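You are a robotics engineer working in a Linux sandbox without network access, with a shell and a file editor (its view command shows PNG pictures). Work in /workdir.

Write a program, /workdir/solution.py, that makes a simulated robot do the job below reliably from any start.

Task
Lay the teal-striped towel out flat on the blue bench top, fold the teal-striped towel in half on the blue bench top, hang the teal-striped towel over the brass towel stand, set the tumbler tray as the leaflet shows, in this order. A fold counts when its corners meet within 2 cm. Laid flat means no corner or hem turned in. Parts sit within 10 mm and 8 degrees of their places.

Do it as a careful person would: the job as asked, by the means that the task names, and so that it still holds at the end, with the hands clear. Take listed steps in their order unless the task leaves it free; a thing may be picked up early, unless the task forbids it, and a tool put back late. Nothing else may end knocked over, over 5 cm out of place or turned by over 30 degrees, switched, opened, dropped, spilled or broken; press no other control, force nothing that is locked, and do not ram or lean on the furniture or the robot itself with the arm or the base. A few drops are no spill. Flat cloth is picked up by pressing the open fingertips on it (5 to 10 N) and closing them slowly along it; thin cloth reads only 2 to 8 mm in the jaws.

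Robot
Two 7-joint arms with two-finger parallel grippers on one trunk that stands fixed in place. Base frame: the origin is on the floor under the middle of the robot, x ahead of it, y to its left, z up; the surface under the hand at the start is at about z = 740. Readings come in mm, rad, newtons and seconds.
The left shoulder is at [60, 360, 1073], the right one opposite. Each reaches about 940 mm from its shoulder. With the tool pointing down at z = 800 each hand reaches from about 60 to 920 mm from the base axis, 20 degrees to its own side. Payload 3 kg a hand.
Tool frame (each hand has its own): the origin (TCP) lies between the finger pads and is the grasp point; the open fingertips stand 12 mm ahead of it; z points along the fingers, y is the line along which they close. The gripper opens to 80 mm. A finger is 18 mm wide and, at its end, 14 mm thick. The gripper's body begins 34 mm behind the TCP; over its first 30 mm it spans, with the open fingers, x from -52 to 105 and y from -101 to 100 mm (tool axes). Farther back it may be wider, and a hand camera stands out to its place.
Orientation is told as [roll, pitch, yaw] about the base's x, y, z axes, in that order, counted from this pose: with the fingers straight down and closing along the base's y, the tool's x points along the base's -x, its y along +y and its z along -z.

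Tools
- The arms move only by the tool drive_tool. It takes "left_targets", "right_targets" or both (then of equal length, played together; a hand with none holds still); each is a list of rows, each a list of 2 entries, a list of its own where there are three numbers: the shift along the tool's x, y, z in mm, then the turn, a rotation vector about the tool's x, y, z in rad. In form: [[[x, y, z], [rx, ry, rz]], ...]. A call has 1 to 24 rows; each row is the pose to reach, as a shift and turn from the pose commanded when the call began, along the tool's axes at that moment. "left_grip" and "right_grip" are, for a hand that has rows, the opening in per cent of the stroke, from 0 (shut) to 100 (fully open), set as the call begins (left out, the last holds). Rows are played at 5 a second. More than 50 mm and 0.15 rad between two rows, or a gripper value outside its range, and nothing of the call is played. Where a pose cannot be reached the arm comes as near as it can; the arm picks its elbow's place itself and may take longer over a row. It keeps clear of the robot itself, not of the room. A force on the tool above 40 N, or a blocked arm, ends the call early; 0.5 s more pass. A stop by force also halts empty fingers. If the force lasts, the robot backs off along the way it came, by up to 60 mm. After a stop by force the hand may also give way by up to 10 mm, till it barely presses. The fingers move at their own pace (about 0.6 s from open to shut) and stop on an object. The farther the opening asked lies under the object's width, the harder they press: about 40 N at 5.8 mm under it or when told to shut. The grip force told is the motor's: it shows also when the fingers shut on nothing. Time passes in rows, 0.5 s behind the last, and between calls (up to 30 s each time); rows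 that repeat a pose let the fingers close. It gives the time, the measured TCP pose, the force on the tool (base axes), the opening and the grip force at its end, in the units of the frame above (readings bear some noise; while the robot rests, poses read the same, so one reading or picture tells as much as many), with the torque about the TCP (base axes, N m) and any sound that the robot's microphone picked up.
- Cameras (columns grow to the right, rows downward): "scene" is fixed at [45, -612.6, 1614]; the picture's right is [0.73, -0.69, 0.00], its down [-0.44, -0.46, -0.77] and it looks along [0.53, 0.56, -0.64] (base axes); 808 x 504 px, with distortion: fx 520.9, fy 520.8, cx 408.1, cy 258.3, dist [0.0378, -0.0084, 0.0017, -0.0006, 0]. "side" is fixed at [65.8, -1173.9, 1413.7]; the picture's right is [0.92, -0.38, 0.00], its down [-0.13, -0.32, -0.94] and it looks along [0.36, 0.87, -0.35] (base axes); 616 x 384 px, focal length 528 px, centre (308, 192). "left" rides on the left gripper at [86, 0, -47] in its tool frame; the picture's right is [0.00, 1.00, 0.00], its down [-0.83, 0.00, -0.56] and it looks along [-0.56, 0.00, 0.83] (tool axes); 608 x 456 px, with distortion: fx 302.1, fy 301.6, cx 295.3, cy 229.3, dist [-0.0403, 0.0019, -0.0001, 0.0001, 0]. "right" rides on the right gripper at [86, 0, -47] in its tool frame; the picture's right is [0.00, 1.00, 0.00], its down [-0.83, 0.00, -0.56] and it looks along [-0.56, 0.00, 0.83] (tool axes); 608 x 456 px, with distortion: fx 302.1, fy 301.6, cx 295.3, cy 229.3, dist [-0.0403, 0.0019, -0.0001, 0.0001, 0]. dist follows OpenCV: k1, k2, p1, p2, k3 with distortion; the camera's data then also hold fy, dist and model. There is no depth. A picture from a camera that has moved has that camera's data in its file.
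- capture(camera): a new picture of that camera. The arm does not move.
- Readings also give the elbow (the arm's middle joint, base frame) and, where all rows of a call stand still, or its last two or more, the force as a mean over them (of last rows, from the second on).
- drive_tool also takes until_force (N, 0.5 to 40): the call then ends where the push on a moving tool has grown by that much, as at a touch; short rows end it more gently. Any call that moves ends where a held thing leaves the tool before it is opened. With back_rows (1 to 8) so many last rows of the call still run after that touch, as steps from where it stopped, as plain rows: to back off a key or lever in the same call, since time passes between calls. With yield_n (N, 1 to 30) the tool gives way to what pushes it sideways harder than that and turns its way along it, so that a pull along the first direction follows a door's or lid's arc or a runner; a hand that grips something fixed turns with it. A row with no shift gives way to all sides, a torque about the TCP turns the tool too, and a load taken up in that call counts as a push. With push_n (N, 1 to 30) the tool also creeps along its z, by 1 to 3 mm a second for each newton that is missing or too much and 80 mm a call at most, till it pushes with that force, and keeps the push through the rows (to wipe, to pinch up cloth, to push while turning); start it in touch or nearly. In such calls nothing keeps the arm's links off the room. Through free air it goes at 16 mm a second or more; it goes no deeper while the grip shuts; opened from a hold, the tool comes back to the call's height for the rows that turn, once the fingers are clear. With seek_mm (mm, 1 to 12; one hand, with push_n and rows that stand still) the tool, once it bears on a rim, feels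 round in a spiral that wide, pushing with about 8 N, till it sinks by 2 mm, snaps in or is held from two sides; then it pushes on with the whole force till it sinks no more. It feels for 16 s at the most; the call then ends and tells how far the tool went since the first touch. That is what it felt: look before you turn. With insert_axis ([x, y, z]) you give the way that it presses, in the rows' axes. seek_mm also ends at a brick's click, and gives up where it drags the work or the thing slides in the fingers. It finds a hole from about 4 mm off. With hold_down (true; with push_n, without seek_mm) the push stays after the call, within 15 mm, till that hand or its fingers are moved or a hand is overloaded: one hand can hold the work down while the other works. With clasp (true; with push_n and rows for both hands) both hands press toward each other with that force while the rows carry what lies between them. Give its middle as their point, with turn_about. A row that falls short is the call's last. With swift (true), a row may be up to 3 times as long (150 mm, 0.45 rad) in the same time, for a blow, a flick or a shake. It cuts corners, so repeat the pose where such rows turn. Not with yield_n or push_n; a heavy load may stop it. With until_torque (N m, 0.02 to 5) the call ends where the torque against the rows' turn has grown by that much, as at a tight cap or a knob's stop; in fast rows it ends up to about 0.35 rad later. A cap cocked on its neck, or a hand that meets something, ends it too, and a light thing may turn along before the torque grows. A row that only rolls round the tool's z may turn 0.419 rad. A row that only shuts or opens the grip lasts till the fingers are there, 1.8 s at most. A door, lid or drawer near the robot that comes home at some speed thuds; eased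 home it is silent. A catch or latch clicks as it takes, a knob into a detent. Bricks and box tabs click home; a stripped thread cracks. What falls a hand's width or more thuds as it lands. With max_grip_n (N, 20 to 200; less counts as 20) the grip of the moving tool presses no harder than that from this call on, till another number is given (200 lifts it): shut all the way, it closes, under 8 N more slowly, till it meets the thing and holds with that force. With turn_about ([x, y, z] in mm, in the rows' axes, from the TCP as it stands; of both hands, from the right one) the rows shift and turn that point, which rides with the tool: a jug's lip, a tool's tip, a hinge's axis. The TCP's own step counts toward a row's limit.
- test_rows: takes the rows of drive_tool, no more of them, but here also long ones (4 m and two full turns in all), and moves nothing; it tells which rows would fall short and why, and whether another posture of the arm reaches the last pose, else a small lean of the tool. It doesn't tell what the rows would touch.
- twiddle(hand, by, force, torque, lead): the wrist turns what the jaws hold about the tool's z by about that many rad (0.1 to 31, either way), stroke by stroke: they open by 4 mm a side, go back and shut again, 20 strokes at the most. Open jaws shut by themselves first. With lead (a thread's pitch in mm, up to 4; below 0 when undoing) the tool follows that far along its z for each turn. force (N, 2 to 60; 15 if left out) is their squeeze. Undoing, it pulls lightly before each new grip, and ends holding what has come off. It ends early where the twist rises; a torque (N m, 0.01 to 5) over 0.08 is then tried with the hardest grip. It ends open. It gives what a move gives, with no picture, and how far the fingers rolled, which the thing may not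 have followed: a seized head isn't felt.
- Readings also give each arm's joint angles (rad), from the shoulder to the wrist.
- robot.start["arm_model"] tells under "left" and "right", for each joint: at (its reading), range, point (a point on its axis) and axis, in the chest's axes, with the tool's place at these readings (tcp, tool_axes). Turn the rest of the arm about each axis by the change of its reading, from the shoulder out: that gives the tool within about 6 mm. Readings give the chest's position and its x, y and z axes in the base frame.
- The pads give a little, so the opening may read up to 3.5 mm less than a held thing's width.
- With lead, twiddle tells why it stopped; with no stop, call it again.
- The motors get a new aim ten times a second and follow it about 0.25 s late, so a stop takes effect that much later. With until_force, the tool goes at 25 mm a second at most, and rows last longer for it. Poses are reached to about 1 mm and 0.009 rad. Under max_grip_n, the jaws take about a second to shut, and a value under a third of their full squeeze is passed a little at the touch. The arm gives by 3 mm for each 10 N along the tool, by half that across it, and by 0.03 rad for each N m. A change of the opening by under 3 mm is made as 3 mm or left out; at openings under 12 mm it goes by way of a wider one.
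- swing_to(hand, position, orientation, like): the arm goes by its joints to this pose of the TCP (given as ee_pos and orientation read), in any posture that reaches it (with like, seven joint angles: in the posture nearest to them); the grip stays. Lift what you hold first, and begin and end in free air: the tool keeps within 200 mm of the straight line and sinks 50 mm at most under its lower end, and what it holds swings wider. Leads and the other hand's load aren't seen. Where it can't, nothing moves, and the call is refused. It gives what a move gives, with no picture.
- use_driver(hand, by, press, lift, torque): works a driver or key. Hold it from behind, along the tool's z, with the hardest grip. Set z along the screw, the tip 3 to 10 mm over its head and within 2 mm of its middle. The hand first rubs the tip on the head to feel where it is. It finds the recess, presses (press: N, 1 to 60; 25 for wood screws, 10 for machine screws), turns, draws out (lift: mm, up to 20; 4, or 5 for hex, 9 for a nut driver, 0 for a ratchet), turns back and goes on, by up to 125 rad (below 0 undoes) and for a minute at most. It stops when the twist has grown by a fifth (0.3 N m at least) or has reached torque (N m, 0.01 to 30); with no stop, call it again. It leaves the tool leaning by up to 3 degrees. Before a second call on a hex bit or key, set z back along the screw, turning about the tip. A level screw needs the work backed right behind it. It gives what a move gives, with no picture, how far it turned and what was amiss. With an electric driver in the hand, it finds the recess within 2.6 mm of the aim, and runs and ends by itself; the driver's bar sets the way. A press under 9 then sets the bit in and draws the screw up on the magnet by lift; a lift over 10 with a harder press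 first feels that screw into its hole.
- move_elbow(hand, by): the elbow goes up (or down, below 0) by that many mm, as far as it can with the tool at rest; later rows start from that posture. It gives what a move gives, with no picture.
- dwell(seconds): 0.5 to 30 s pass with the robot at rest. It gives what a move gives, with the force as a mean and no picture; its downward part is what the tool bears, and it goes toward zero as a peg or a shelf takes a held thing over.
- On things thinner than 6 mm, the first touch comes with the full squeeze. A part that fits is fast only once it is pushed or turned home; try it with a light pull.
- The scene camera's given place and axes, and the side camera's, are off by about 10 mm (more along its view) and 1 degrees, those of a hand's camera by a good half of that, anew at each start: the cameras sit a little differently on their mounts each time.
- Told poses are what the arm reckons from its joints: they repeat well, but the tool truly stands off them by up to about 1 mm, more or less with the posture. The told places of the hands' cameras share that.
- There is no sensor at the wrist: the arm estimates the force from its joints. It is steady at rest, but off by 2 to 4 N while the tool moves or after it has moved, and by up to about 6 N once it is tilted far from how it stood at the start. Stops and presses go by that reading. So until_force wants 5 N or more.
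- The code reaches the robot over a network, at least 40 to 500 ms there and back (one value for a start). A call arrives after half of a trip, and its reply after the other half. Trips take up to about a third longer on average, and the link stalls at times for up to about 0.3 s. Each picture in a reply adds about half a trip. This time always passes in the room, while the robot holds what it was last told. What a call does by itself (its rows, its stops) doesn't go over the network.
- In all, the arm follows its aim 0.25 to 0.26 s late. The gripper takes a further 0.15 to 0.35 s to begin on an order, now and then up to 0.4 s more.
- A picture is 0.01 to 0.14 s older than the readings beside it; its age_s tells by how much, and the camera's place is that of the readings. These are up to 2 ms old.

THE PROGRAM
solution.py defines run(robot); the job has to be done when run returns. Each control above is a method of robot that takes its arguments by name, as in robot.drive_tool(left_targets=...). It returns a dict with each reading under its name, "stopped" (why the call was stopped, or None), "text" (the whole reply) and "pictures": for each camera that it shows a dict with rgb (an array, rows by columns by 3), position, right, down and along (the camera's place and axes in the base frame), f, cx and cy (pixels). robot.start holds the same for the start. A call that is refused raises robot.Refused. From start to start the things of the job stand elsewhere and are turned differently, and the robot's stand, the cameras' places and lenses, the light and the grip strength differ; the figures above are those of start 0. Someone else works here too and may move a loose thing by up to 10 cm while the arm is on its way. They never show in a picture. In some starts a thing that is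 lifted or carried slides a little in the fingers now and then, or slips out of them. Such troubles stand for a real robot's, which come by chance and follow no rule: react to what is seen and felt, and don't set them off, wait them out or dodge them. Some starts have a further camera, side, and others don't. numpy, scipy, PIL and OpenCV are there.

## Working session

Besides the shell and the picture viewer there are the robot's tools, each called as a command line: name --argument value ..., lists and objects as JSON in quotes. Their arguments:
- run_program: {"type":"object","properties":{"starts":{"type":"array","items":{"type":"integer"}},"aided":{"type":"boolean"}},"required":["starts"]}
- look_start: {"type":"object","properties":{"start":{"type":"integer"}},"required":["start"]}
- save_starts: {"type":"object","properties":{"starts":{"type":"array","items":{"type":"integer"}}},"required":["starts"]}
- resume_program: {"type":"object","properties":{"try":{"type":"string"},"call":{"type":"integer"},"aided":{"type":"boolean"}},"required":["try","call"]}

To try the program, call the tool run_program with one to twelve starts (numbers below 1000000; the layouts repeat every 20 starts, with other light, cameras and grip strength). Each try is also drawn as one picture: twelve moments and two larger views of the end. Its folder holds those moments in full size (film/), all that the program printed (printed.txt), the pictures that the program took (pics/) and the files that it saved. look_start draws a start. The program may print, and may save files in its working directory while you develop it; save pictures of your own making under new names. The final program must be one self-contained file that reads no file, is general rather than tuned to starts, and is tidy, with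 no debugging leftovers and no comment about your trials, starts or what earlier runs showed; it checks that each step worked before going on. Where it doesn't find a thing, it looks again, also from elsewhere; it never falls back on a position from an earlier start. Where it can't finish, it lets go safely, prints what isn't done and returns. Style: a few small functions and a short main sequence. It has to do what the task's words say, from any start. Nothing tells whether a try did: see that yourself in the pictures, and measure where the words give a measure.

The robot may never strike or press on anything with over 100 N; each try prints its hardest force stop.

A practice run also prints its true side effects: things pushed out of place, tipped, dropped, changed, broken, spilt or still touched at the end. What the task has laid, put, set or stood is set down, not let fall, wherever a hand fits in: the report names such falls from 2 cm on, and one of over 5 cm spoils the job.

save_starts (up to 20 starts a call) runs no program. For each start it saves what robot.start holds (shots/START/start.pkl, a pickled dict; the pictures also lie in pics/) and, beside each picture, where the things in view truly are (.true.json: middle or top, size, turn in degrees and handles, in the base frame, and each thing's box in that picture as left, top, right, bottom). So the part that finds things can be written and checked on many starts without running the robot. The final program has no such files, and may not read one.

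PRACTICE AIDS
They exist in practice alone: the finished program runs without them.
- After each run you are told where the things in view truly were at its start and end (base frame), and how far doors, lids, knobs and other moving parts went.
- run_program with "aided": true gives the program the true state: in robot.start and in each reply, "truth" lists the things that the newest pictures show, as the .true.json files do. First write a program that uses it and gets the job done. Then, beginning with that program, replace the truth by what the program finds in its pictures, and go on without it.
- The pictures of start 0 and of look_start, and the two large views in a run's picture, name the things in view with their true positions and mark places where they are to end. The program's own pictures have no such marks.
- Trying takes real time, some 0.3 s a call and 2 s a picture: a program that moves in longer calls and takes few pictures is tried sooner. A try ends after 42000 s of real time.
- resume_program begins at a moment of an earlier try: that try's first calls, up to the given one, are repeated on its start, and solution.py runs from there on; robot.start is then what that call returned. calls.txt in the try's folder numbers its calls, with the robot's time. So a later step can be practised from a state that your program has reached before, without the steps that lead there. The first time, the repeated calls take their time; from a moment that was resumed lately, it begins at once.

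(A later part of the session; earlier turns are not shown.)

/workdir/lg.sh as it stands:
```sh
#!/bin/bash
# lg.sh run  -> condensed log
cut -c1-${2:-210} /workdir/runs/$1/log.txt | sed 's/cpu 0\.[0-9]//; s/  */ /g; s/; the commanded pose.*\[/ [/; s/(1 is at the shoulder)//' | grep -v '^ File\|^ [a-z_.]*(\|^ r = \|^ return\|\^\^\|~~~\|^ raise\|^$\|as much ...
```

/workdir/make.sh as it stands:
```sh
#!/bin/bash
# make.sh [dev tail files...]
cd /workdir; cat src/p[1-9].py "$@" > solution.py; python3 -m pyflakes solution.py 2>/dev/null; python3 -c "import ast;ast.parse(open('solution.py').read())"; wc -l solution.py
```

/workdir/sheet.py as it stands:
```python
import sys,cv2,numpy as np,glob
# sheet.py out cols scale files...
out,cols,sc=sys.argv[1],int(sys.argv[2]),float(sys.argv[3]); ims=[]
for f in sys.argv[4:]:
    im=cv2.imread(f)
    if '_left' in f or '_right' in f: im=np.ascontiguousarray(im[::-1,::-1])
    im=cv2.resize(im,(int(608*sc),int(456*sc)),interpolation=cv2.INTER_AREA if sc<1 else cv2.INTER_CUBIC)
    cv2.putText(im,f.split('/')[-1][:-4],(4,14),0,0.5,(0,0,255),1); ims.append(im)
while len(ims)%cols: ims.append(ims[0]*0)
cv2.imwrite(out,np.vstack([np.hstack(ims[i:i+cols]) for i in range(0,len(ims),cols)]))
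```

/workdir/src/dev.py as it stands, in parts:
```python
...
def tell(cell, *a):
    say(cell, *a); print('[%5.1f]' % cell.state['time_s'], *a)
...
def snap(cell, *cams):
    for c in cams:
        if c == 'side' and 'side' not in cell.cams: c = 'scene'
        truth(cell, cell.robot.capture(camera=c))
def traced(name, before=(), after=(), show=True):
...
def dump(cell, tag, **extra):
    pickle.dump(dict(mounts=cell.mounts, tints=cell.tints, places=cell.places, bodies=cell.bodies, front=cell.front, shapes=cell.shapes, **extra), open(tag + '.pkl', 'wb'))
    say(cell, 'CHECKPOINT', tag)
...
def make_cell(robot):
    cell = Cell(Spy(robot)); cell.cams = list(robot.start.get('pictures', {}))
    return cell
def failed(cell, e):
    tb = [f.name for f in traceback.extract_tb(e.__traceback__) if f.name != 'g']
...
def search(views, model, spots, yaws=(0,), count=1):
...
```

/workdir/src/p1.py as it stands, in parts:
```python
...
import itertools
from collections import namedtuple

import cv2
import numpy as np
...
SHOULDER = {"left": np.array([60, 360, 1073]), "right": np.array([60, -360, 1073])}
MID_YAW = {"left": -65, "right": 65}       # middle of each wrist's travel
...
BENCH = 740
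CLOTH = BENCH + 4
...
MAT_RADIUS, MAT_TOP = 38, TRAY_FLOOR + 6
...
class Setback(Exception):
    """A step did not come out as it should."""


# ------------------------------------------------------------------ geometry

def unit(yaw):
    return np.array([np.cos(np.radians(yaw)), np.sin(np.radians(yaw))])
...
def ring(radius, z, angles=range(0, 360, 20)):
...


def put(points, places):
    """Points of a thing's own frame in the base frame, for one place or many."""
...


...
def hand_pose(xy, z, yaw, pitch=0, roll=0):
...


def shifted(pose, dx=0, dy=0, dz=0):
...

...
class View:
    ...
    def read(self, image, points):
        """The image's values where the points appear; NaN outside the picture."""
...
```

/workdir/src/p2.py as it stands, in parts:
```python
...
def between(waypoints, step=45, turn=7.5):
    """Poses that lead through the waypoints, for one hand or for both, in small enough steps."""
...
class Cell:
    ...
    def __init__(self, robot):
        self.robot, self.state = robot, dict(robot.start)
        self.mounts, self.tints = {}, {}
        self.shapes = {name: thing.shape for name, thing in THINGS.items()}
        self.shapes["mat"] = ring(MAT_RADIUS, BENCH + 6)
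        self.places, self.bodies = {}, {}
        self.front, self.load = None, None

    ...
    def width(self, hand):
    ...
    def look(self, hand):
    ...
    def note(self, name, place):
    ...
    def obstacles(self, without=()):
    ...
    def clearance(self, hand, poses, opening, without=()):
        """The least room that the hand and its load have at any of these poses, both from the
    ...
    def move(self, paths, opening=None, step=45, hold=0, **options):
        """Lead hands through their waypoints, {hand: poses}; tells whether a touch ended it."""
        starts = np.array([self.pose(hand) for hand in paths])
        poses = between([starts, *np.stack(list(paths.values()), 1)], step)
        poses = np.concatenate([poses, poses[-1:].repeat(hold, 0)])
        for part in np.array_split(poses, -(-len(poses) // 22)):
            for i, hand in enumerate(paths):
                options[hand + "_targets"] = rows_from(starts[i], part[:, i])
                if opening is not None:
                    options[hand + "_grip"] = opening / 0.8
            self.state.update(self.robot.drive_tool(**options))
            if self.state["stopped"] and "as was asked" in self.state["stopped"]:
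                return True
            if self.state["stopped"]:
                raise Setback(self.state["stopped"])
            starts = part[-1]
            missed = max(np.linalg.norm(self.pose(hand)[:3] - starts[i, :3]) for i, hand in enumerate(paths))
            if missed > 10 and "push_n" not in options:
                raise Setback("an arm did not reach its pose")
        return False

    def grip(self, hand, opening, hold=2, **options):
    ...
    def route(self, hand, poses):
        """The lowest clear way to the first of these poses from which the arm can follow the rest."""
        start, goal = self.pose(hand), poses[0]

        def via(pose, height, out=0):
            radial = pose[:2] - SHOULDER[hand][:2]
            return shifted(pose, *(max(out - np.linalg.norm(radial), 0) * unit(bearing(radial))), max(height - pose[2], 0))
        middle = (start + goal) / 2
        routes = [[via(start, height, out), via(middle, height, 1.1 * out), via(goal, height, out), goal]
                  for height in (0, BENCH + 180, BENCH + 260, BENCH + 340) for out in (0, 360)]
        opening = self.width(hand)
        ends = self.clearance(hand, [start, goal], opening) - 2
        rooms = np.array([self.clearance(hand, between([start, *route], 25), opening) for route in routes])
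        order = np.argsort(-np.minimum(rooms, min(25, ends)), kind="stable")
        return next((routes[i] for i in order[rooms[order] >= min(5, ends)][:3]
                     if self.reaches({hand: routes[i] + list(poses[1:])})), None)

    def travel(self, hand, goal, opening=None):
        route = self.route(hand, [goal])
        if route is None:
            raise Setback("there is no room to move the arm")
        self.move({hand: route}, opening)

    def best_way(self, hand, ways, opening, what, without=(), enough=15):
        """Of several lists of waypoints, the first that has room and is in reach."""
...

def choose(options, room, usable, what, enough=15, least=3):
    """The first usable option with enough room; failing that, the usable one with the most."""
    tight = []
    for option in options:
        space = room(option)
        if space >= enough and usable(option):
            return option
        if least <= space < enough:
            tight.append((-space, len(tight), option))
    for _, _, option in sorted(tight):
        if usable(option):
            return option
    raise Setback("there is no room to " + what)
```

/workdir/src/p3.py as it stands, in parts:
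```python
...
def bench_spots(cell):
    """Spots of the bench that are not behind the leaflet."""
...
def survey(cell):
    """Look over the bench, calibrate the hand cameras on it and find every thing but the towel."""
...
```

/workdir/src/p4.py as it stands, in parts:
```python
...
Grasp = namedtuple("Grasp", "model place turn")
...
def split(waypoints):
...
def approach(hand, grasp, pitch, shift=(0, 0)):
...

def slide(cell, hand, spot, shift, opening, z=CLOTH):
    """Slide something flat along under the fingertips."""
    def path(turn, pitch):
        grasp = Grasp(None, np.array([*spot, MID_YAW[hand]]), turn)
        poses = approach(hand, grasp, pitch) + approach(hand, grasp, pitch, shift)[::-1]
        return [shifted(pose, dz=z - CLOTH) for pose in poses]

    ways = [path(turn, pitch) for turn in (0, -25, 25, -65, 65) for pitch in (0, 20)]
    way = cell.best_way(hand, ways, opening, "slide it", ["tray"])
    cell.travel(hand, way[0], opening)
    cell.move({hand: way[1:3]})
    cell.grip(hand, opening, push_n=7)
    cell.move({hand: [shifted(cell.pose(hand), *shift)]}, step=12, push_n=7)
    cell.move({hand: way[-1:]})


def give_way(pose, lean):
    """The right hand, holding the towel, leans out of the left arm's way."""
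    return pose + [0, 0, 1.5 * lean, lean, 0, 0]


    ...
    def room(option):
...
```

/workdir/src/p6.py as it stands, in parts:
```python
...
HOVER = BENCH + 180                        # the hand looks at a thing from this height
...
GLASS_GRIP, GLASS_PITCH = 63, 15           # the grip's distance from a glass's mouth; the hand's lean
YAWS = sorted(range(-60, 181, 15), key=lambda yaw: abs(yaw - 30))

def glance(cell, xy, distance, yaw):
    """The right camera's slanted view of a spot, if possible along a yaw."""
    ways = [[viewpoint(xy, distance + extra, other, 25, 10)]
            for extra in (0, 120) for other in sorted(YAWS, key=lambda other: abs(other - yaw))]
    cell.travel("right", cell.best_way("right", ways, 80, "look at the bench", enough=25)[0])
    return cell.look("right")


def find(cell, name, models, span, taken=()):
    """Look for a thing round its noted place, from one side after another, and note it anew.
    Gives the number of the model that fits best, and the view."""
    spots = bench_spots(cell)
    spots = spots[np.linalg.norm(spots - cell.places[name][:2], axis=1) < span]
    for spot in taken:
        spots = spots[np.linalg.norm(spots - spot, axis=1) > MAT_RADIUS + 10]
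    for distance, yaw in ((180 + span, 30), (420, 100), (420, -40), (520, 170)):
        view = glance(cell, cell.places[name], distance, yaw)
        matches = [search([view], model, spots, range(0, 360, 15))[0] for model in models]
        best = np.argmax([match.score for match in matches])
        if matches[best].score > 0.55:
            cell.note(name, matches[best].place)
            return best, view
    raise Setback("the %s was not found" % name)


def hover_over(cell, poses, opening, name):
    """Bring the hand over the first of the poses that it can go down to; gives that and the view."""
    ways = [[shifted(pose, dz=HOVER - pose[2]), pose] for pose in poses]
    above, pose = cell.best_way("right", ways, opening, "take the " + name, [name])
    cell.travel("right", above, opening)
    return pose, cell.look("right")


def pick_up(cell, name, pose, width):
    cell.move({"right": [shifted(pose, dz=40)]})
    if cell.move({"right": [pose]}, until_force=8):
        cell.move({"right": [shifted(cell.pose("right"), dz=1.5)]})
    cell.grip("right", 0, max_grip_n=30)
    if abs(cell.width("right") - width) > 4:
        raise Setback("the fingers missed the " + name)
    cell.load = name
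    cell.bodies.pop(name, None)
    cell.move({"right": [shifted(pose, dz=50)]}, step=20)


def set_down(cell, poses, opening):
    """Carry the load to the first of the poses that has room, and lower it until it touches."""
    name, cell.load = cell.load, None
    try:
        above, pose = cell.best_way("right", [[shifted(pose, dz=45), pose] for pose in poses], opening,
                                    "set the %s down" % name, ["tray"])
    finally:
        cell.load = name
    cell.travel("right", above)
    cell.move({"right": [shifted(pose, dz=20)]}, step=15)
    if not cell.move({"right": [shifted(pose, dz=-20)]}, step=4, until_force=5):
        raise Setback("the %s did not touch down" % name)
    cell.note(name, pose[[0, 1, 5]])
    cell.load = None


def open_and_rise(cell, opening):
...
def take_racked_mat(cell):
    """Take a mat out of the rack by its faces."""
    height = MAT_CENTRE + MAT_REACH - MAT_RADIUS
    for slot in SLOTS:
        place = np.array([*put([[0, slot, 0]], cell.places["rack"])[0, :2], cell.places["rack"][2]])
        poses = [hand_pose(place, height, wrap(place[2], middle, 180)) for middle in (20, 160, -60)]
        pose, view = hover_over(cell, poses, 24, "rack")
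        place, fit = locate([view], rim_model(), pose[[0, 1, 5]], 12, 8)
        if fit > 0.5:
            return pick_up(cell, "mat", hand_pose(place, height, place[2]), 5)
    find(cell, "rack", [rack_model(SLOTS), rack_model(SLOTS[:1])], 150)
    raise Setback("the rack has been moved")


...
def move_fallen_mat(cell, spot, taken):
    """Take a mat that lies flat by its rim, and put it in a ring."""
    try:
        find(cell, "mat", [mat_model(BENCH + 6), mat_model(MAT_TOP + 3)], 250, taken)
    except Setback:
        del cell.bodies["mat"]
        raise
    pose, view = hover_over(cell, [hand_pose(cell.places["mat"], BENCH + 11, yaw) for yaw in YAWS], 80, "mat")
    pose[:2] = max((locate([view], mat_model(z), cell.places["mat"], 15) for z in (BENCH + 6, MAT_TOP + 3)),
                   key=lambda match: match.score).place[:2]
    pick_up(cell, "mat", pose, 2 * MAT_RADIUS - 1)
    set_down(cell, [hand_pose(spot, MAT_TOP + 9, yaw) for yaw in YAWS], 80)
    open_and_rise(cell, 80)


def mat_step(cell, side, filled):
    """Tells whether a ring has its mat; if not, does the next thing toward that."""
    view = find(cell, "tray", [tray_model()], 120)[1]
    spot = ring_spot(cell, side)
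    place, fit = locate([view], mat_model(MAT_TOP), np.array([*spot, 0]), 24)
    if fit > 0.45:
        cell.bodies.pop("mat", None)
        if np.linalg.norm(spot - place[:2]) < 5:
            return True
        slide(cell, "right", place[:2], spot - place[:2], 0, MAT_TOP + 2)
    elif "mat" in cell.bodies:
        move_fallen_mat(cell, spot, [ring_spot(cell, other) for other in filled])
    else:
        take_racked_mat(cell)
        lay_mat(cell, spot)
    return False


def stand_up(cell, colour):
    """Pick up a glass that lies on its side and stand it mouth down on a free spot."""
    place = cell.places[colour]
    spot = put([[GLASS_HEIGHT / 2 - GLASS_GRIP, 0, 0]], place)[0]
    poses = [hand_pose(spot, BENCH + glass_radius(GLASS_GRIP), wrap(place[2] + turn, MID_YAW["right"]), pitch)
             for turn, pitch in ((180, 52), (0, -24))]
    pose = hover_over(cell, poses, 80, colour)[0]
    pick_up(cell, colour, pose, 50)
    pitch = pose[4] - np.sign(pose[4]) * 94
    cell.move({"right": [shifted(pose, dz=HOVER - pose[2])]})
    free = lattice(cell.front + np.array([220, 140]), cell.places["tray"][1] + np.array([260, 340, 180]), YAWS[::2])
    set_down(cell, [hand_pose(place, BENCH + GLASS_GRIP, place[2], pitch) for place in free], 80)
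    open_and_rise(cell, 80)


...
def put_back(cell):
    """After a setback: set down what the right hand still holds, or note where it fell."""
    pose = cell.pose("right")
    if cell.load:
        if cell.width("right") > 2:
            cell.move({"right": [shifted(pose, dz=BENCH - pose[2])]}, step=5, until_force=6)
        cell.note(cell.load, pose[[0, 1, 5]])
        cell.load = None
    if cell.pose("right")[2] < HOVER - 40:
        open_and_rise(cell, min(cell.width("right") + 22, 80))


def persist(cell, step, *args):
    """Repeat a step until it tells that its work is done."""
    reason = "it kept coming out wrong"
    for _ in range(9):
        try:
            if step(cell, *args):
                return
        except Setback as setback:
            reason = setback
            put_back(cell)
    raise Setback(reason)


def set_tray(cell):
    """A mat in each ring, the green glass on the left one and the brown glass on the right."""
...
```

```bash
cd /workdir && python3 - <<'EOF'
p='/workdir/src/p2.py'; s=open(p).read()
a=s.index("    def travel"); b=s.index("def choose")
s=s[:a]+'''    def unwind(self, hand):
        """Rise and swing back into the posture of the start."""
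        pose, first = self.pose(hand), self.robot.start
        with suppress(Setback):
            self.move({hand: [shifted(pose, dz=max(BENCH + 340 - pose[2], 0))]})
        if self.pose(hand)[2] > BENCH + 200:
            with suppress(self.robot.Refused):
                self.state.update(self.robot.swing_to(hand=hand, position=[420, 1.05 * SHOULDER[hand][1], BENCH + 400],
                                                      orientation=[0, 0, 0], like=first[hand + "_joint angles"]))

    def go(self, hand, ways, opening, what, without=(), enough=15):
        """Of several lists of waypoints, take the first that has room and is in reach, and travel
        to its beginning. If the arm's posture is in the way, unwind it and try once more."""
        routes = {}

        def usable(way):
            routes[hand] = self.route(hand, way)
            return routes[hand]
        for last in (False, True):
            try:
                way = choose(ways, lambda way: self.clearance(hand, between(way, 25), opening, without),
                             usable, what, enough)
                self.move({hand: routes[hand]}, None if self.load and hand == "right" else opening)
                return way
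            except OutOfReach:
                if last:
                    raise
                self.unwind(hand)

    def park(self, hand):
        self.go(hand, [[hand_pose([420, 1.05 * SHOULDER[hand][1]], BENCH + 380, MID_YAW[hand] / 2)]], 80, "park")


'''+s[b:]
s=s.replace('raise Setback("there is no room to " + what)','raise OutOfReach("there is no room to " + what)').replace('raise Setback("an arm did not reach its pose")','raise OutOfReach("an arm did not reach its pose")')
s=s.replace("""        ends = self.clearance(hand, [start, goal], opening) - 2
""","""        ends = max(self.clearance(hand, [start, goal], opening) - 2, -5)
""")
open(p,'w').write(s)
p='/workdir/src/p1.py'; s=open(p).read()
s=s.replace("from collections import namedtuple\n","from collections import namedtuple\nfrom contextlib import suppress\n")
s=s.replace('''    """A step did not come out as it should."""
''','''    """A step did not come out as it should."""


class OutOfReach(Setback):
    """An arm cannot get where it is needed."""
''')
open(p,'w').write(s)
p='/workdir/src/p6.py'; s=open(p).read()
s=s.replace("range(-60, 181, 15)","range(-60, 151, 15)")
s=s.replace('''    cell.travel("right", cell.best_way("right", ways, 80, "look at the bench", enough=25)[0])
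''','''    cell.go("right", ways, 80, "look at the bench", enough=25)
''')
s=s.replace('''    above, pose = cell.best_way("right", ways, opening, "take the " + name, [name])
    cell.travel("right", above, opening)
    return pose, cell.look("right")''','''    return cell.go("right", ways, opening, "take the " + name, [name], 10)[-1], cell.look("right")''')
s=s.replace("def pick_up(cell, name, pose, width):","def pick_up(cell, name, pose, width, rise=50):").replace("[shifted(pose, dz=50)]}, step=20)","[shifted(pose, dz=rise)]}, step=20)")
s=s.replace('hand_pose(place, height, place[2]), 5)','hand_pose(place, height, place[2]), 5, HOVER - height)')
a=s.index("    name, cell.load = cell.load, None"); b=s.index('    cell.move({"right": [shifted(pose, dz=20)]}')
s=s[:a]+'''    name = cell.load
    ways = [[shifted(pose, dz=45), pose] for pose in poses]
    pose = cell.go("right", ways, opening, "set the %s down" % name, ["tray"], 10)[-1]
'''+s[b:]
s=s.replace("""    pick_up(cell, colour, pose, 50)
    pitch = pose[4] - np.sign(pose[4]) * 94
    cell.move({"right": [shifted(pose, dz=HOVER - pose[2])]})
""","""    pick_up(cell, colour, pose, 50, 150)
    pitch = pose[4] - np.sign(pose[4]) * 94
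""")
s=s.replace("if np.linalg.norm(spot - place[:2]) < 5:","if np.linalg.norm(spot - place[:2]) < 4.5:")
s=s.replace("for middle in (20, 160, -60)]","for middle in (20, 130)]")
s=s.replace('''            cell.move({"right": [shifted(pose, dz=BENCH - pose[2])]}, step=5, until_force=6)
''','''            with suppress(Setback):
                cell.move({"right": [shifted(pose, dz=BENCH - pose[2])]}, step=5, until_force=6)
''').replace('''        open_and_rise(cell, min(cell.width("right") + 22, 80))
''','''        with suppress(Setback):
            open_and_rise(cell, min(cell.width("right") + 22, 80))
''')
open(p,'w').write(s)
p='/workdir/src/p4.py'; s=open(p).read()
s=s.replace('''    way = cell.best_way(hand, ways, opening, "slide it", ["tray"])
    cell.travel(hand, way[0], opening)
''','''    way = cell.go(hand, ways, opening, "slide it", ["tray"])
''')
open(p,'w').write(s)
EOF
cat > src/t.py <<'EOF'
for n in 'survey pick_up set_down slide mat_step glass_step stand_up move_fallen_mat'.split(): traced(n)
_put_back = put_back
def put_back(cell):
    import sys; e = sys.exc_info()[1]; tell(cell, 'setback:', str(e)[:70], '>'.join(f.name for f in traceback.extract_tb(e.__traceback__) if f.name not in ('g', 'persist'))); snap(cell, 'side'); _put_back(cell)
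_set_down = set_down; DROPPED = set()
def set_down(cell, poses, opening):
    if cell.load in ('mat', 'brown') and cell.load not in DROPPED:
        DROPPED.add(cell.load); rng = np.random.default_rng(int(cell.state['time_s'] * 100))
        p = cell.pose('right'); f = rng.uniform(0.1, 0.9); q = p + f * (poses[0] - p); q[2] = 925 if cell.load == 'mat' else 870
        if cell.load == 'brown':
            q[:2] = p[:2] + 0.3 * f * (poses[0] - p)[:2]; q[4] = rng.choice([-25, 60])
        try: cell.move({'right': [shifted(p, dz=925 - p[2]), shifted(q, dz=925 - q[2]), q]})
        except Setback: pass
        cell.grip('right', 80); cell.move({'right': [shifted(cell.pose('right'), dz=60)]}); cell.grip('right', 0)
        raise Setback('test drop at %s' % q)
    return _set_down(cell, poses, opening)
def run(robot):
    cell = make_cell(robot)
    try:
        survey(cell); dump(cell, 'survey')
        cell.bodies['heap'] = put(np.r_[ring(60, 790), ring(130, 760)], [cell.front + 180, cell.places['stand'][1] - 290, 0])
        cell.park('left')
        set_tray(cell); cell.park('right'); tell(cell, 'DONE')
    except Exception as e:
        failed(cell, e)
EOF
./make.sh src/dev.py src/t.py
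```

```text
1298 solution.py
```

run_program --starts '[102,104,107,108,109,112,114,117]' --aided true

```text
start 102: the program ran to its end; ended at 258 s after 244 calls; force stops 0; side effects: none; picture: runs/023_start102/film.png
truly, at the start (base frame, mm): 
truly, at the end (base frame, mm): teal-striped towel middle [492.0, 45.0, 761.0], its own corners [[418.0, -77.0, 745.0], [490.0, 19.0, 743.0], [590.0, 85.0, 757.0], [351.0, 159.0, 745.0]], 32% lying open; blue bench top top [665.0, -30.0, 740.0], turned -90.0 degrees; tumbler tray middle [426.0, -336.0, 744.0], turned 80.0 degrees; round mat middle [417.0, -380.0, 749.0], turned 30.0 degrees; tooth glass middle [435.0, -287.0, 795.0], turned -55.0 degrees; round mat middle [432.0, -288.0, 749.0], turned -57.0 degrees; tooth glass middle [635.0, -450.0, 766.0], turned -61.0 degrees; coaster rack middle [690.0, -341.0, 757.0], turned -90.0 degrees
[ 32.9] setback: test drop at [ 543. -358.  925.   24.    0.   16.] mat_step>lay_mat>set_down
[134.0] setback: test drop at [ 642. -436.  870.    0.  -25.   30.] glass_step>set_down
[145.3] setback: the fingers missed the brown glass_step>pick_up
[160.8] setback: the fingers missed the brown glass_step>pick_up
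[175.8] setback: the fingers missed the brown glass_step>pick_up
[191.3] setback: the fingers missed the brown glass_step>pick_up
[206.4] setback: the fingers missed the brown glass_step>pick_up
[223.3] setback: the fingers missed the brown glass_step>pick_up
[238.5] setback: the fingers missed the brown glass_step>pick_up
[254.0] setback: the fingers missed the brown glass_step>pick_up
[257.6] SETBACK the fingers missed the brown set_tray>persist

start 104: the program ran to its end; ended at 81 s after 103 calls; force stops 0; side effects: none; picture: runs/023_start104/film.png
truly, at the start (base frame, mm): 
truly, at the end (base frame, mm): 
[ 31.9] setback: test drop at [ 514. -269.  925.   21.    0.   25.] mat_step>lay_mat>set_down
[ 37.6] setback: there is no room to take the mat mat_step>move_fallen_mat>hover_over>go>choose
[ 43.6] setback: there is no room to take the mat mat_step>move_fallen_mat>hover_over>go>choose
[ 49.7] setback: there is no room to take the mat mat_step>move_fallen_mat>hover_over>go>choose
[ 55.7] setback: there is no room to take the mat mat_step>move_fallen_mat>hover_over>go>choose
[ 61.7] setback: there is no room to take the mat mat_step>move_fallen_mat>hover_over>go>choose
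[ 68.0] setback: there is no room to take the mat mat_step>move_fallen_mat>hover_over>go>choose
[ 74.2] setback: there is no room to take the mat mat_step>move_fallen_mat>hover_over>go>choose
[ 80.2] setback: there is no room to take the mat mat_step>move_fallen_mat>hover_over>go>choose
[ 80.2] SETBACK there is no room to take the mat set_tray>persist

start 107: the program ran to its end; ended at 101 s after 103 calls; force stops 0; side effects: none; picture: runs/023_start107/film.png
truly, at the start (base frame, mm): 
truly, at the end (base frame, mm): 
[ 32.8] setback: test drop at [ 561. -277.  925.    6.    0.   21.] mat_step>lay_mat>set_down
[ 40.7] setback: there is no room to take the mat mat_step>move_fallen_mat>hover_over>go>choose
[ 49.2] setback: there is no room to take the mat mat_step>move_fallen_mat>hover_over>go>choose
[ 57.8] setback: there is no room to take the mat mat_step>move_fallen_mat>hover_over>go>choose
[ 66.5] setback: there is no room to take the mat mat_step>move_fallen_mat>hover_over>go>choose
[ 75.0] setback: there is no room to take the mat mat_step>move_fallen_mat>hover_over>go>choose
[ 83.5] setback: there is no room to take the mat mat_step>move_fallen_mat>hover_over>go>choose
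[ 92.0] setback: there is no room to take the mat mat_step>move_fallen_mat>hover_over>go>choose
[100.7] setback: there is no room to take the mat mat_step>move_fallen_mat>hover_over>go>choose
[100.7] SETBACK there is no room to take the mat set_tray>persist

start 108: the program ran to its end; ended at 142 s after 103 calls; force stops 0; side effects: none; picture: runs/023_start108/film.png
truly, at the start (base frame, mm): 
truly, at the end (base frame, mm): 
[ 43.5] setback: test drop at [ 438. -373.  925.   20.   -0.   -2.] mat_step>lay_mat>set_down
[ 55.9] setback: there is no room to take the mat mat_step>move_fallen_mat>hover_over>go>choose
[ 67.9] setback: there is no room to take the mat mat_step>move_fallen_mat>hover_over>go>choose
[ 80.1] setback: there is no room to take the mat mat_step>move_fallen_mat>hover_over>go>choose
[ 92.3] setback: there is no room to take the mat mat_step>move_fallen_mat>hover_over>go>choose
[104.5] setback: there is no room to take the mat mat_step>move_fallen_mat>hover_over>go>choose
[116.6] setback: there is no room to take the mat mat_step>move_fallen_mat>hover_over>go>choose
[128.7] setback: there is no room to take the mat mat_step>move_fallen_mat>hover_over>go>choose
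[140.9] setback: there is no room to take the mat mat_step>move_fallen_mat>hover_over>go>choose
[140.9] SETBACK there is no room to take the mat set_tray>persist

start 109: the program ran to its end; ended at 133 s after 103 calls; force stops 0; side effects: none; picture: runs/023_start109/film.png
truly, at the start (base frame, mm): 
truly, at the end (base frame, mm): 
[ 41.9] setback: test drop at [ 368. -276.  925.   31.   -0.   13.] mat_step>lay_mat>set_down
[ 53.2] setback: there is no room to take the mat mat_step>move_fallen_mat>hover_over>go>choose
[ 64.2] setback: there is no room to take the mat mat_step>move_fallen_mat>hover_over>go>choose
[ 75.2] setback: there is no room to take the mat mat_step>move_fallen_mat>hover_over>go>choose
[ 86.3] setback: there is no room to take the mat mat_step>move_fallen_mat>hover_over>go>choose
[ 97.4] setback: there is no room to take the mat mat_step>move_fallen_mat>hover_over>go>choose
[108.5] setback: there is no room to take the mat mat_step>move_fallen_mat>hover_over>go>choose
[119.5] setback: there is no room to take the mat mat_step>move_fallen_mat>hover_over>go>choose
[130.6] setback: there is no room to take the mat mat_step>move_fallen_mat>hover_over>go>choose
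[130.6] SETBACK there is no room to take the mat set_tray>persist

start 112: the program ran to its end; ended at 181 s after 127 calls; force stops 0; side effects: none; picture: runs/023_start112/film.png
truly, at the start (base frame, mm): 
truly, at the end (base frame, mm): 
[ 45.0] setback: test drop at [ 519. -187.  925.   11.   -0.   -9.] mat_step>lay_mat>set_down
[ 62.0] setback: there is no room to take the mat mat_step>move_fallen_mat>hover_over>go>choose
[ 78.5] setback: there is no room to take the mat mat_step>move_fallen_mat>hover_over>go>choose
[ 95.1] setback: there is no room to take the mat mat_step>move_fallen_mat>hover_over>go>choose
[111.8] setback: there is no room to take the mat mat_step>move_fallen_mat>hover_over>go>choose
[128.2] setback: there is no room to take the mat mat_step>move_fallen_mat>hover_over>go>choose
[144.9] setback: there is no room to take the mat mat_step>move_fallen_mat>hover_over>go>choose
[161.7] setback: there is no room to take the mat mat_step>move_fallen_mat>hover_over>go>choose
[178.2] setback: there is no room to take the mat mat_step>move_fallen_mat>hover_over>go>choose
[178.2] SETBACK there is no room to take the mat set_tray>persist

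start 114: the program ran to its end; ended at 328 s after 276 calls; force stops 2, the hardest at 40 N; side effects: none; picture: runs/023_start114/film.png
truly, at the start (base frame, mm): 
truly, at the end (base frame, mm): teal-striped towel middle [527.0, 43.0, 760.0], its own corners [[396.0, -31.0, 743.0], [511.0, 15.0, 743.0], [615.0, 43.0, 752.0], [439.0, 199.0, 746.0]], 33% lying open; blue bench top top [715.0, 20.0, 740.0], turned -90.0 degrees; tumbler tray middle [455.0, -320.0, 744.0], turned 103.0 degrees; round mat middle [464.0, -366.0, 749.0], turned -60.0 degrees; tooth glass middle [446.0, -274.0, 795.0], turned -80.0 degrees; round mat middle [445.0, -276.0, 749.0], turned 117.0 degrees; tooth glass middle [729.0, -405.0, 766.0], turned -58.0 degrees; coaster rack middle [678.0, -243.0, 757.0], turned -67.0 degrees; tray leaflet middle [884.0, 6.0, 873.0], turned -83.0 degrees
[ 37.9] setback: test drop at [ 504. -350.  925.   36.    0.   29.] mat_step>lay_mat>set_down
[ 47.7] setback: stopped in row 1 (right hand): the force on the tool passed its limit  mat_step>move_fallen_mat>pick_up>move
[ 60.3] setback: stopped in row 1 (right hand): the force on the tool passed its limit  mat_step>move_fallen_mat>pick_up>move
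[161.7] setback: an arm did not reach its pose glass_step>set_down>move
[191.4] setback: the fingers missed the brown glass_step>pick_up
[209.9] setback: the fingers missed the brown glass_step>pick_up
[227.3] setback: the fingers missed the brown glass_step>pick_up
[246.2] setback: the fingers missed the brown glass_step>pick_up
[264.2] setback: the fingers missed the brown glass_step>pick_up
[283.2] setback: the fingers missed the brown glass_step>pick_up
[302.8] setback: the fingers missed the brown glass_step>pick_up
[323.5] setback: the fingers missed the brown glass_step>pick_up
[327.8] SETBACK the fingers missed the brown set_tray>persist

start 117: the program ran to its end; ended at 328 s after 244 calls; force stops 0; side effects: none; picture: runs/023_start117/film.png
truly, at the start (base frame, mm): 
truly, at the end (base frame, mm): teal-striped towel middle [531.0, 97.0, 761.0], its own corners [[457.0, -17.0, 760.0], [533.0, 69.0, 743.0], [623.0, 134.0, 755.0], [396.0, 215.0, 744.0]], 32% lying open; blue bench top top [665.0, 70.0, 740.0], turned -90.0 degrees; tumbler tray middle [428.0, -151.0, 744.0], turned -110.0 degrees; round mat middle [411.0, -195.0, 749.0], turned -51.0 degrees; tooth glass middle [446.0, -107.0, 795.0], turned -65.0 degrees; round mat middle [445.0, -106.0, 749.0], turned -57.0 degrees; tooth glass middle [670.0, -351.0, 766.0], turned -61.0 degrees; coaster rack middle [575.0, -200.0, 757.0], turned -92.0 degrees; tray leaflet middle [815.0, 29.0, 873.0], turned -102.0 degrees
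[ 39.7] setback: test drop at [ 470. -196.  925.   29.    0.   19.] mat_step>lay_mat>set_down
[153.8] setback: test drop at [ 683. -345.  870.    0.  -25.   30.] glass_step>set_down
[172.1] setback: the fingers missed the brown glass_step>pick_up
[193.1] setback: the fingers missed the brown glass_step>pick_up
[212.9] setback: the fingers missed the brown glass_step>pick_up
[235.7] setback: the fingers missed the brown glass_step>pick_up
[258.3] setback: the fingers missed the brown glass_step>pick_up
[277.9] setback: the fingers missed the brown glass_step>pick_up
[299.7] setback: the fingers missed the brown glass_step>pick_up
[321.8] setback: the fingers missed the brown glass_step>pick_up
[326.5] SETBACK the fingers missed the brown set_tray>persist
```

```bash
cd /workdir; for s in 104 109 112; do ./lg.sh 023_start$s | sed 's/L \[[^]]*\] [0-9.]* //' | grep -v TRUTH | sed -n '/test drop/,$p' | head -7; done; ./lg.sh 023_start102 | sed 's/L \[[^]]*\] [0-9.]* //' | grep -v TRUTH | sed -n '/134.0/,$p' | head -8; ./lg.sh 023_start114 | sed 's/L \[[^]]*\] [0-9.]* //' | grep -v TRUTH | sed -n '/test drop/,$p' | head -24; F=""; for s in 102 104 107 108 109 112 114 117; do F="$F $(ls runs/023_start$s/pics/*_right.png | tail -2 | head -1)"; done; python3 sheet.py tmp/s.png 4 0.65 $F
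```

```text
[ 31.9] setback: test drop at [ 514. -269. 925. 21. 0. 25.] mat_step>lay_mat>set_down
 search tray -> [ 430.5 -276.1 83.4] 0.88
 locate mat [ 425. -323. 0.] 24 -> [0. 0. 0.] 0.00
 search mat -> [ 533.5 -302.9 29.1] 0.88
 search mat -> [ 529.6 -304. 32.4] 0.78
[ 37.6] setback: there is no room to take the mat mat_step>move_fallen_mat>hover_over>go>choose
 search tray -> [ 430.1 -276.2 83.4] 0.87
[ 41.9] setback: test drop at [ 368. -276. 925. 31. -0. 13.] mat_step>lay_mat>set_down
 search tray -> [ 301.2 -296.1 83.8] 0.78
 locate mat [ 296. -343. 0.] 24 -> [0. 0. 0.] 0.00
 search mat -> [ 427.1 -239.5 31.8] 0.87
 search mat -> [ 422.3 -242.3 34.1] 0.79
[ 53.2] setback: there is no room to take the mat mat_step>move_fallen_mat>hover_over>go>choose
 search tray -> [ 301.7 -296.6 83.1] 0.78
[ 45.0] setback: test drop at [ 519. -187. 925. 11. -0. -9.] mat_step>lay_mat>set_down
 search tray -> [ 406.3 -256.7 84.6] 0.80
 locate mat [ 402. -303. 0.] 24 -> [0. 0. 0.] 0.00
 search mat -> [ 542.3 -168. 42.6] 0.37
 search mat -> [ 527.6 -168.3 105.3] 0.36
 search mat -> [ 529.8 -164. 29. ] 0.53
 search mat -> [ 528. -168.3 11.7] 0.56
[134.0] setback: test drop at [ 642. -436. 870. 0. -25. 30.] glass_step>set_down
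 search tray -> [ 424.8 -334.3 80. ] 0.71
 search brown -> [ 629.9 -447.5 55.6] 0.87
 search brown -> [ 623.1 -451.6 61.4] 0.86
 search brown -> [ 636.1 -443.6 29.2] 0.77
 locate brown [ 630. -448. 30.] 15 -> [ 630.1 -446.3 56.3] 0.82
[145.3] setback: the fingers missed the brown glass_step>pick_up
 search tray -> [ 425.3 -333.1 80.1] 0.69
[ 37.9] setback: test drop at [ 504. -350. 925. 36. 0. 29.] mat_step>lay_mat>set_down
 search tray -> [ 454. -320. 102.5] 0.83
 locate mat [ 464. -366. 0.] 24 -> [0. 0. 0.] 0.00
 search mat -> [ 482.8 -278.2 46.3] 0.71
 search mat -> [ 477.8 -283.7 11. ] 0.77
 locate mat [ 478. -284. 11.] 15 -> [ 484.4 -279.3 11. ] 0.75
 locate mat [ 478. -284. 11.] 15 -> [ 479.2 -280.6 11. ] 0.94
 [47.7] stop/sound: stopped in row 1 (right hand): the force on the tool passed its limit at 40 N (the readings are from after the stop) []
[ 47.7] setback: stopped in row 1 (right hand): the force on the tool passed its limit mat_step>move_fallen_mat>pick_up>move
 search tray -> [ 453.9 -320.1 102. ] 0.82
 locate mat [ 464. -366. 0.] 24 -> [0. 0. 0.] 0.00
 search mat -> [ 484.1 -279.3 23.2] 0.72
 search mat -> [ 477.9 -283.2 15.6] 0.77
 locate mat [ 478. -283. 16.] 15 -> [ 482.2 -281.2 15.6] 0.70
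 locate mat [ 478. -283. 16.] 15 -> [ 479.5 -280.2 15.6] 0.93
 [60.3] stop/sound: stopped in row 1 (right hand): the force on the tool passed its limit at 40 N (the readings are from after the stop) []
[ 60.3] setback: stopped in row 1 (right hand): the force on the tool passed its limit mat_step>move_fallen_mat>pick_up>move
 search tray -> [ 453.7 -319.8 102.7] 0.82
 locate mat [ 464. -366. 0.] 24 -> [0. 0. 0.] 0.00
 search mat -> [ 483.6 -279.1 -3.2] 0.72
 search mat -> [ 477.3 -282.6 8.7] 0.78
 locate mat [ 477. -283. 9.] 15 -> [ 480.5 -279.4 8.7] 0.68
 locate mat [ 477. -283. 9.] 15 -> [ 479.5 -280.8 8.7] 0.90
[ 77.0] pick_up mat R [ 479. -281. 800. 0. 0. 15.] 72.2 
```

View /workdir/tmp/s.png

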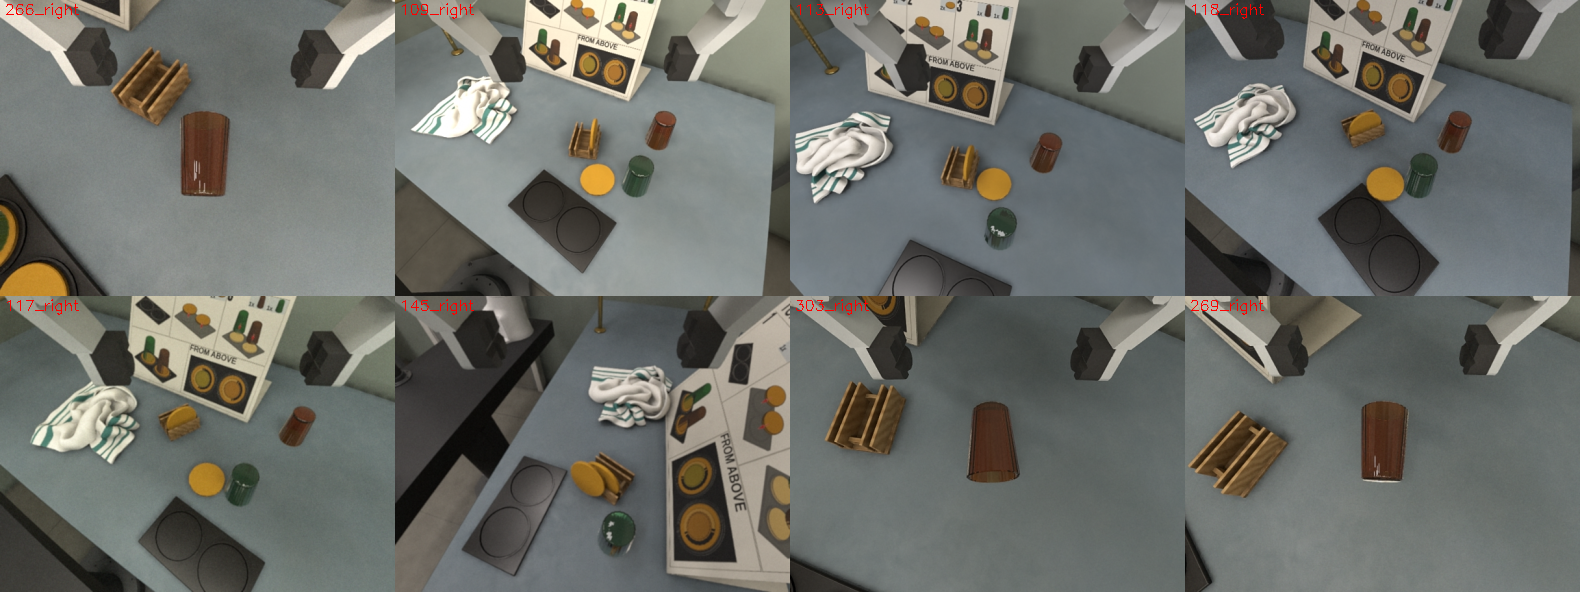

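```bash
cd /workdir && python3 - <<'EOF'
p='/workdir/src/p6.py'; s=open(p).read()
a=s.index("def find(cell"); b=s.index("def hover_over")
s=s[:a]+'''def find(cell, name, models, span, taken=()):
    """Look for a thing from one side after another, until a look agrees with its noted place or
    with the look before, and note it anew. Gives the number of the model that fits, and the view."""
    spots, earlier = bench_spots(cell), [cell.places[name]] * len(models)
    spots = spots[np.linalg.norm(spots - cell.places[name][:2], axis=1) < span]
    for spot in taken:
        spots = spots[np.linalg.norm(spots - spot, axis=1) > MAT_RADIUS + 10]
    for look, yaw in enumerate(np.roll([30, 105, -45, 75], -cell.setbacks)):
        view = glance(cell, cell.places[name], 180 + span + 30 * look, yaw)
        matches = [search([view], model, spots, range(0, 360, 15))[0] for model in models]
        fits = [fit - np.linalg.norm(place[:2] - other[:2]) / 50 for (place, fit), other in zip(matches, earlier)]
        if max(fits) > 0.48:
            cell.note(name, matches[np.argmax(fits)].place)
            return np.argmax(fits), view
        earlier = [match.place if match.score > 0.5 else other for match, other in zip(matches, earlier)]
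    raise Setback("the %s was not found" % name)


'''+s[b:]
s=s.replace('if cell.move({"right": [pose]}, until_force=8):','if cell.move({"right": [pose]}, step=4, until_force=8):')
s=s.replace('''    pose, view = hover_over(cell, [hand_pose(cell.places["mat"], BENCH + 11, yaw) for yaw in YAWS], 80, "mat")
''','''    middle = cell.places["mat"][:2]
    try:
        pose, view = hover_over(cell, [hand_pose(middle, BENCH + 11, yaw) for yaw in YAWS], 80, "mat")
    except OutOfReach:
        others = cell.obstacles(["mat"])[:, :2]
        outward = sorted(map(unit, range(0, 360, 20)),
                         key=lambda way: -np.linalg.norm(others - middle - 50 * way, axis=1).min())
        return slide(cell, "right", [(middle + 24 * way, 60 * way) for way in outward[:6]], 0, BENCH + 8)
''')
s=s.replace('slide(cell, "right", place[:2], spot - place[:2], 0, MAT_TOP + 2)','slide(cell, "right", [(place[:2], spot - place[:2])], 0, MAT_TOP + 2)')
s=s.replace("""            reason = setback
""","""            reason, cell.setbacks = setback, cell.setbacks + 1
""")
open(p,'w').write(s)
p='/workdir/src/p2.py'; s=open(p).read()
s=s.replace("self.front, self.load = None, None","self.front, self.load, self.setbacks = None, None, 0")
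open(p,'w').write(s)
p='/workdir/src/p4.py'; s=open(p).read()
a=s.index("def slide(cell"); b=s.index("def give_way")
s=s[:a]+'''def slide(cell, hand, strokes, opening, z=CLOTH):
    """Slide something flat along under the fingertips, by the first of the (spot, shift) that has room."""
    def way(spot, shift, turn, pitch):
        grasp = Grasp(None, np.array([*spot, MID_YAW[hand]]), turn)
        poses = approach(hand, grasp, pitch) + approach(hand, grasp, pitch, shift)[::-1]
        return [shifted(pose, dz=z - CLOTH) for pose in poses]

    ways = [way(*stroke, turn, pitch) for stroke in strokes
            for turn in (0, -25, 25, -65, 65, -105, 105) for pitch in (0, 20)]
    way = cell.go(hand, ways, opening, "slide it", ["tray", "mat"], 10)
    cell.move({hand: way[1:3]})
    cell.grip(hand, opening, push_n=7)
    cell.move({hand: [cell.pose(hand) + way[3] - way[2]]}, step=12, push_n=7)
    cell.move({hand: way[-1:]})


'''+s[b:]
open(p,'w').write(s)
EOF
sed -i 's/q\[4\] = rng.choice(\[-25, 60\])/q[4] = rng.choice([-25, 50]); q[3] = rng.choice([-25, 0, 25])/' src/t.py; ./make.sh src/dev.py src/t.py; cp src/t.py src/t_drop.py
```

```text
1307 solution.py
```

run_program --starts '[102,104,107,108,109,114]' --aided true

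```text
start 102: the program ran to its end; ended at 287 s after 269 calls; force stops 0; side effects: none; picture: runs/024_start102/film.png
truly, at the start (base frame, mm): 
truly, at the end (base frame, mm): 
[ 35.5] setback: test drop at [ 542. -358.  925.   24.    0.   16.] mat_step>lay_mat>set_down
[ 53.7] setback: the mat was not found mat_step>move_fallen_mat>find
[104.8] setback: the rack was not found mat_step>take_racked_mat>find
[126.8] setback: the rack was not found mat_step>take_racked_mat>find
[150.9] setback: the rack was not found mat_step>take_racked_mat>find
[175.3] setback: the rack was not found mat_step>take_racked_mat>find
[194.6] setback: the rack was not found mat_step>take_racked_mat>find
[216.8] setback: the rack was not found mat_step>take_racked_mat>find
[240.4] setback: the rack was not found mat_step>take_racked_mat>find
[266.0] setback: the rack was not found mat_step>take_racked_mat>find
[286.4] setback: the rack was not found mat_step>take_racked_mat>find
[286.4] SETBACK the rack was not found set_tray>persist

start 104: the program ran to its end; ended at 236 s after 198 calls; force stops 0; side effects: none; picture: runs/024_start104/film.png
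truly, at the start (base frame, mm): 
truly, at the end (base frame, mm): teal-striped towel middle [561.0, 114.0, 761.0], its own corners [[483.0, -17.0, 743.0], [588.0, 71.0, 743.0], [648.0, 170.0, 777.0], [406.0, 214.0, 746.0]], 33% lying open; blue bench top top [665.0, 70.0, 740.0], turned -90.0 degrees; tumbler tray middle [430.0, -277.0, 744.0], turned 83.0 degrees; round mat middle [425.0, -324.0, 749.0], turned -64.0 degrees; tooth glass middle [437.0, -229.0, 795.0], turned -73.0 degrees; round mat middle [433.0, -230.0, 749.0], turned 112.0 degrees; tooth glass middle [425.0, -322.0, 795.0], turned 78.0 degrees; coaster rack middle [604.0, -228.0, 757.0], turned -69.0 degrees
[ 33.6] setback: test drop at [ 464. -306.  925.   34.   -0.   28.] mat_step>lay_mat>set_down
[147.3] setback: test drop at [ 660. -371.  870.   25.   50.   30.] glass_step>set_down
[184.7] setback: an arm did not reach its pose glass_step>stand_up>open_and_rise>move
[235.8] DONE

start 107: the program ran to its end; ended at 136 s after 122 calls; force stops 0; side effects: none; picture: runs/024_start107/film.png
truly, at the start (base frame, mm): 
truly, at the end (base frame, mm): teal-striped towel middle [497.0, -6.0, 760.0], its own corners [[374.0, -56.0, 744.0], [486.0, -25.0, 742.0], [588.0, -38.0, 745.0], [459.0, 167.0, 745.0]], 30% lying open; blue bench top top [615.0, -30.0, 740.0], turned -90.0 degrees; tumbler tray middle [391.0, -383.0, 744.0], turned 99.0 degrees; round mat middle [543.0, -347.0, 743.0], turned 51.0 degrees; tooth glass middle [522.0, -414.0, 783.0], turned -97.0 degrees; round mat middle [603.0, -294.0, 784.0], turned 20.0 degrees; tooth glass middle [713.0, -423.0, 783.0], turned -110.0 degrees; coaster rack middle [597.0, -273.0, 757.0], turned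 -70.0 degrees
[ 35.3] setback: test drop at [ 524. -315.  925.   15.    0.   23.] mat_step>lay_mat>set_down
[ 51.7] setback: there is no room to slide it mat_step>move_fallen_mat>slide>go>choose
[ 65.0] setback: there is no room to slide it mat_step>move_fallen_mat>slide>go>choose
[ 76.5] setback: there is no room to slide it mat_step>move_fallen_mat>slide>go>choose
[ 87.3] setback: there is no room to slide it mat_step>move_fallen_mat>slide>go>choose
[100.1] setback: there is no room to slide it mat_step>move_fallen_mat>slide>go>choose
[113.3] setback: there is no room to slide it mat_step>move_fallen_mat>slide>go>choose
[124.8] setback: there is no room to slide it mat_step>move_fallen_mat>slide>go>choose
[135.4] setback: there is no room to slide it mat_step>move_fallen_mat>slide>go>choose
[135.4] SETBACK there is no room to slide it set_tray>persist

start 108: the program ran to its end; ended at 354 s after 271 calls; force stops 0; side effects: none; picture: runs/024_start108/film.png
truly, at the start (base frame, mm): 
truly, at the end (base frame, mm): 
[ 44.6] setback: test drop at [ 427. -385.  925.   22.    0.    0.] mat_step>lay_mat>set_down
[ 65.1] setback: the mat was not found mat_step>move_fallen_mat>find
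[125.3] setback: the rack was not found mat_step>take_racked_mat>find
[151.7] setback: the rack was not found mat_step>take_racked_mat>find
[183.8] setback: the rack was not found mat_step>take_racked_mat>find
[213.2] setback: the rack was not found mat_step>take_racked_mat>find
[238.5] setback: the rack was not found mat_step>take_racked_mat>find
[265.7] setback: the rack was not found mat_step>take_racked_mat>find
[297.9] setback: the rack was not found mat_step>take_racked_mat>find
[327.0] setback: the rack was not found mat_step>take_racked_mat>find
[352.7] setback: the rack was not found mat_step>take_racked_mat>find
[352.7] SETBACK the rack was not found set_tray>persist

start 109: the program ran to its end; ended at 414 s after 506 calls; force stops 2, the hardest at 40 N; side effects: none; picture: runs/024_start109/film.png
truly, at the start (base frame, mm): 
truly, at the end (base frame, mm): 
[ 43.4] setback: test drop at [ 370. -274.  925.   30.    0.   13.] mat_step>lay_mat>set_down
[ 89.7] setback: there is no room to set the mat down mat_step>move_fallen_mat>set_down>set_down>go>choose
[139.9] setback: stopped in row 2 (right hand): the force on the tool passed its limit  mat_step>move_fallen_mat>slide>move
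[196.0] setback: there is no room to set the mat down mat_step>move_fallen_mat>set_down>set_down>go>choose
[264.7] setback: there is no room to set the mat down mat_step>move_fallen_mat>set_down>set_down>go>choose
[357.9] setback: there is no room to set the mat down mat_step>move_fallen_mat>set_down>set_down>go>choose
[408.9] setback: stopped in row 5 (right hand): the force on the tool passed its limit  mat_step>move_fallen_mat>slide>move
[412.4] SETBACK stopped in row 5 (right hand): the force on the tool passed its limit at 40 N (the readings are from after the stop); th set_tray>persist

start 114: the program ran to its end; ended at 151 s after 131 calls; force stops 0; side effects: none; picture: runs/024_start114/film.png
truly, at the start (base frame, mm): 
truly, at the end (base frame, mm): 
[ 40.1] setback: test drop at [ 593. -281.  925.   16.    0.   25.] mat_step>lay_mat>set_down
[ 62.3] setback: there is no room to slide it mat_step>move_fallen_mat>slide>go>choose
[ 77.8] setback: there is no room to slide it mat_step>move_fallen_mat>slide>go>choose
[ 89.6] setback: there is no room to slide it mat_step>move_fallen_mat>slide>go>choose
[ 99.6] setback: there is no room to slide it mat_step>move_fallen_mat>slide>go>choose
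[113.0] setback: there is no room to slide it mat_step>move_fallen_mat>slide>go>choose
[128.8] setback: there is no room to slide it mat_step>move_fallen_mat>slide>go>choose
[140.7] setback: there is no room to slide it mat_step>move_fallen_mat>slide>go>choose
[150.3] setback: there is no room to slide it mat_step>move_fallen_mat>slide>go>choose
[150.3] SETBACK there is no room to slide it set_tray>persist
```

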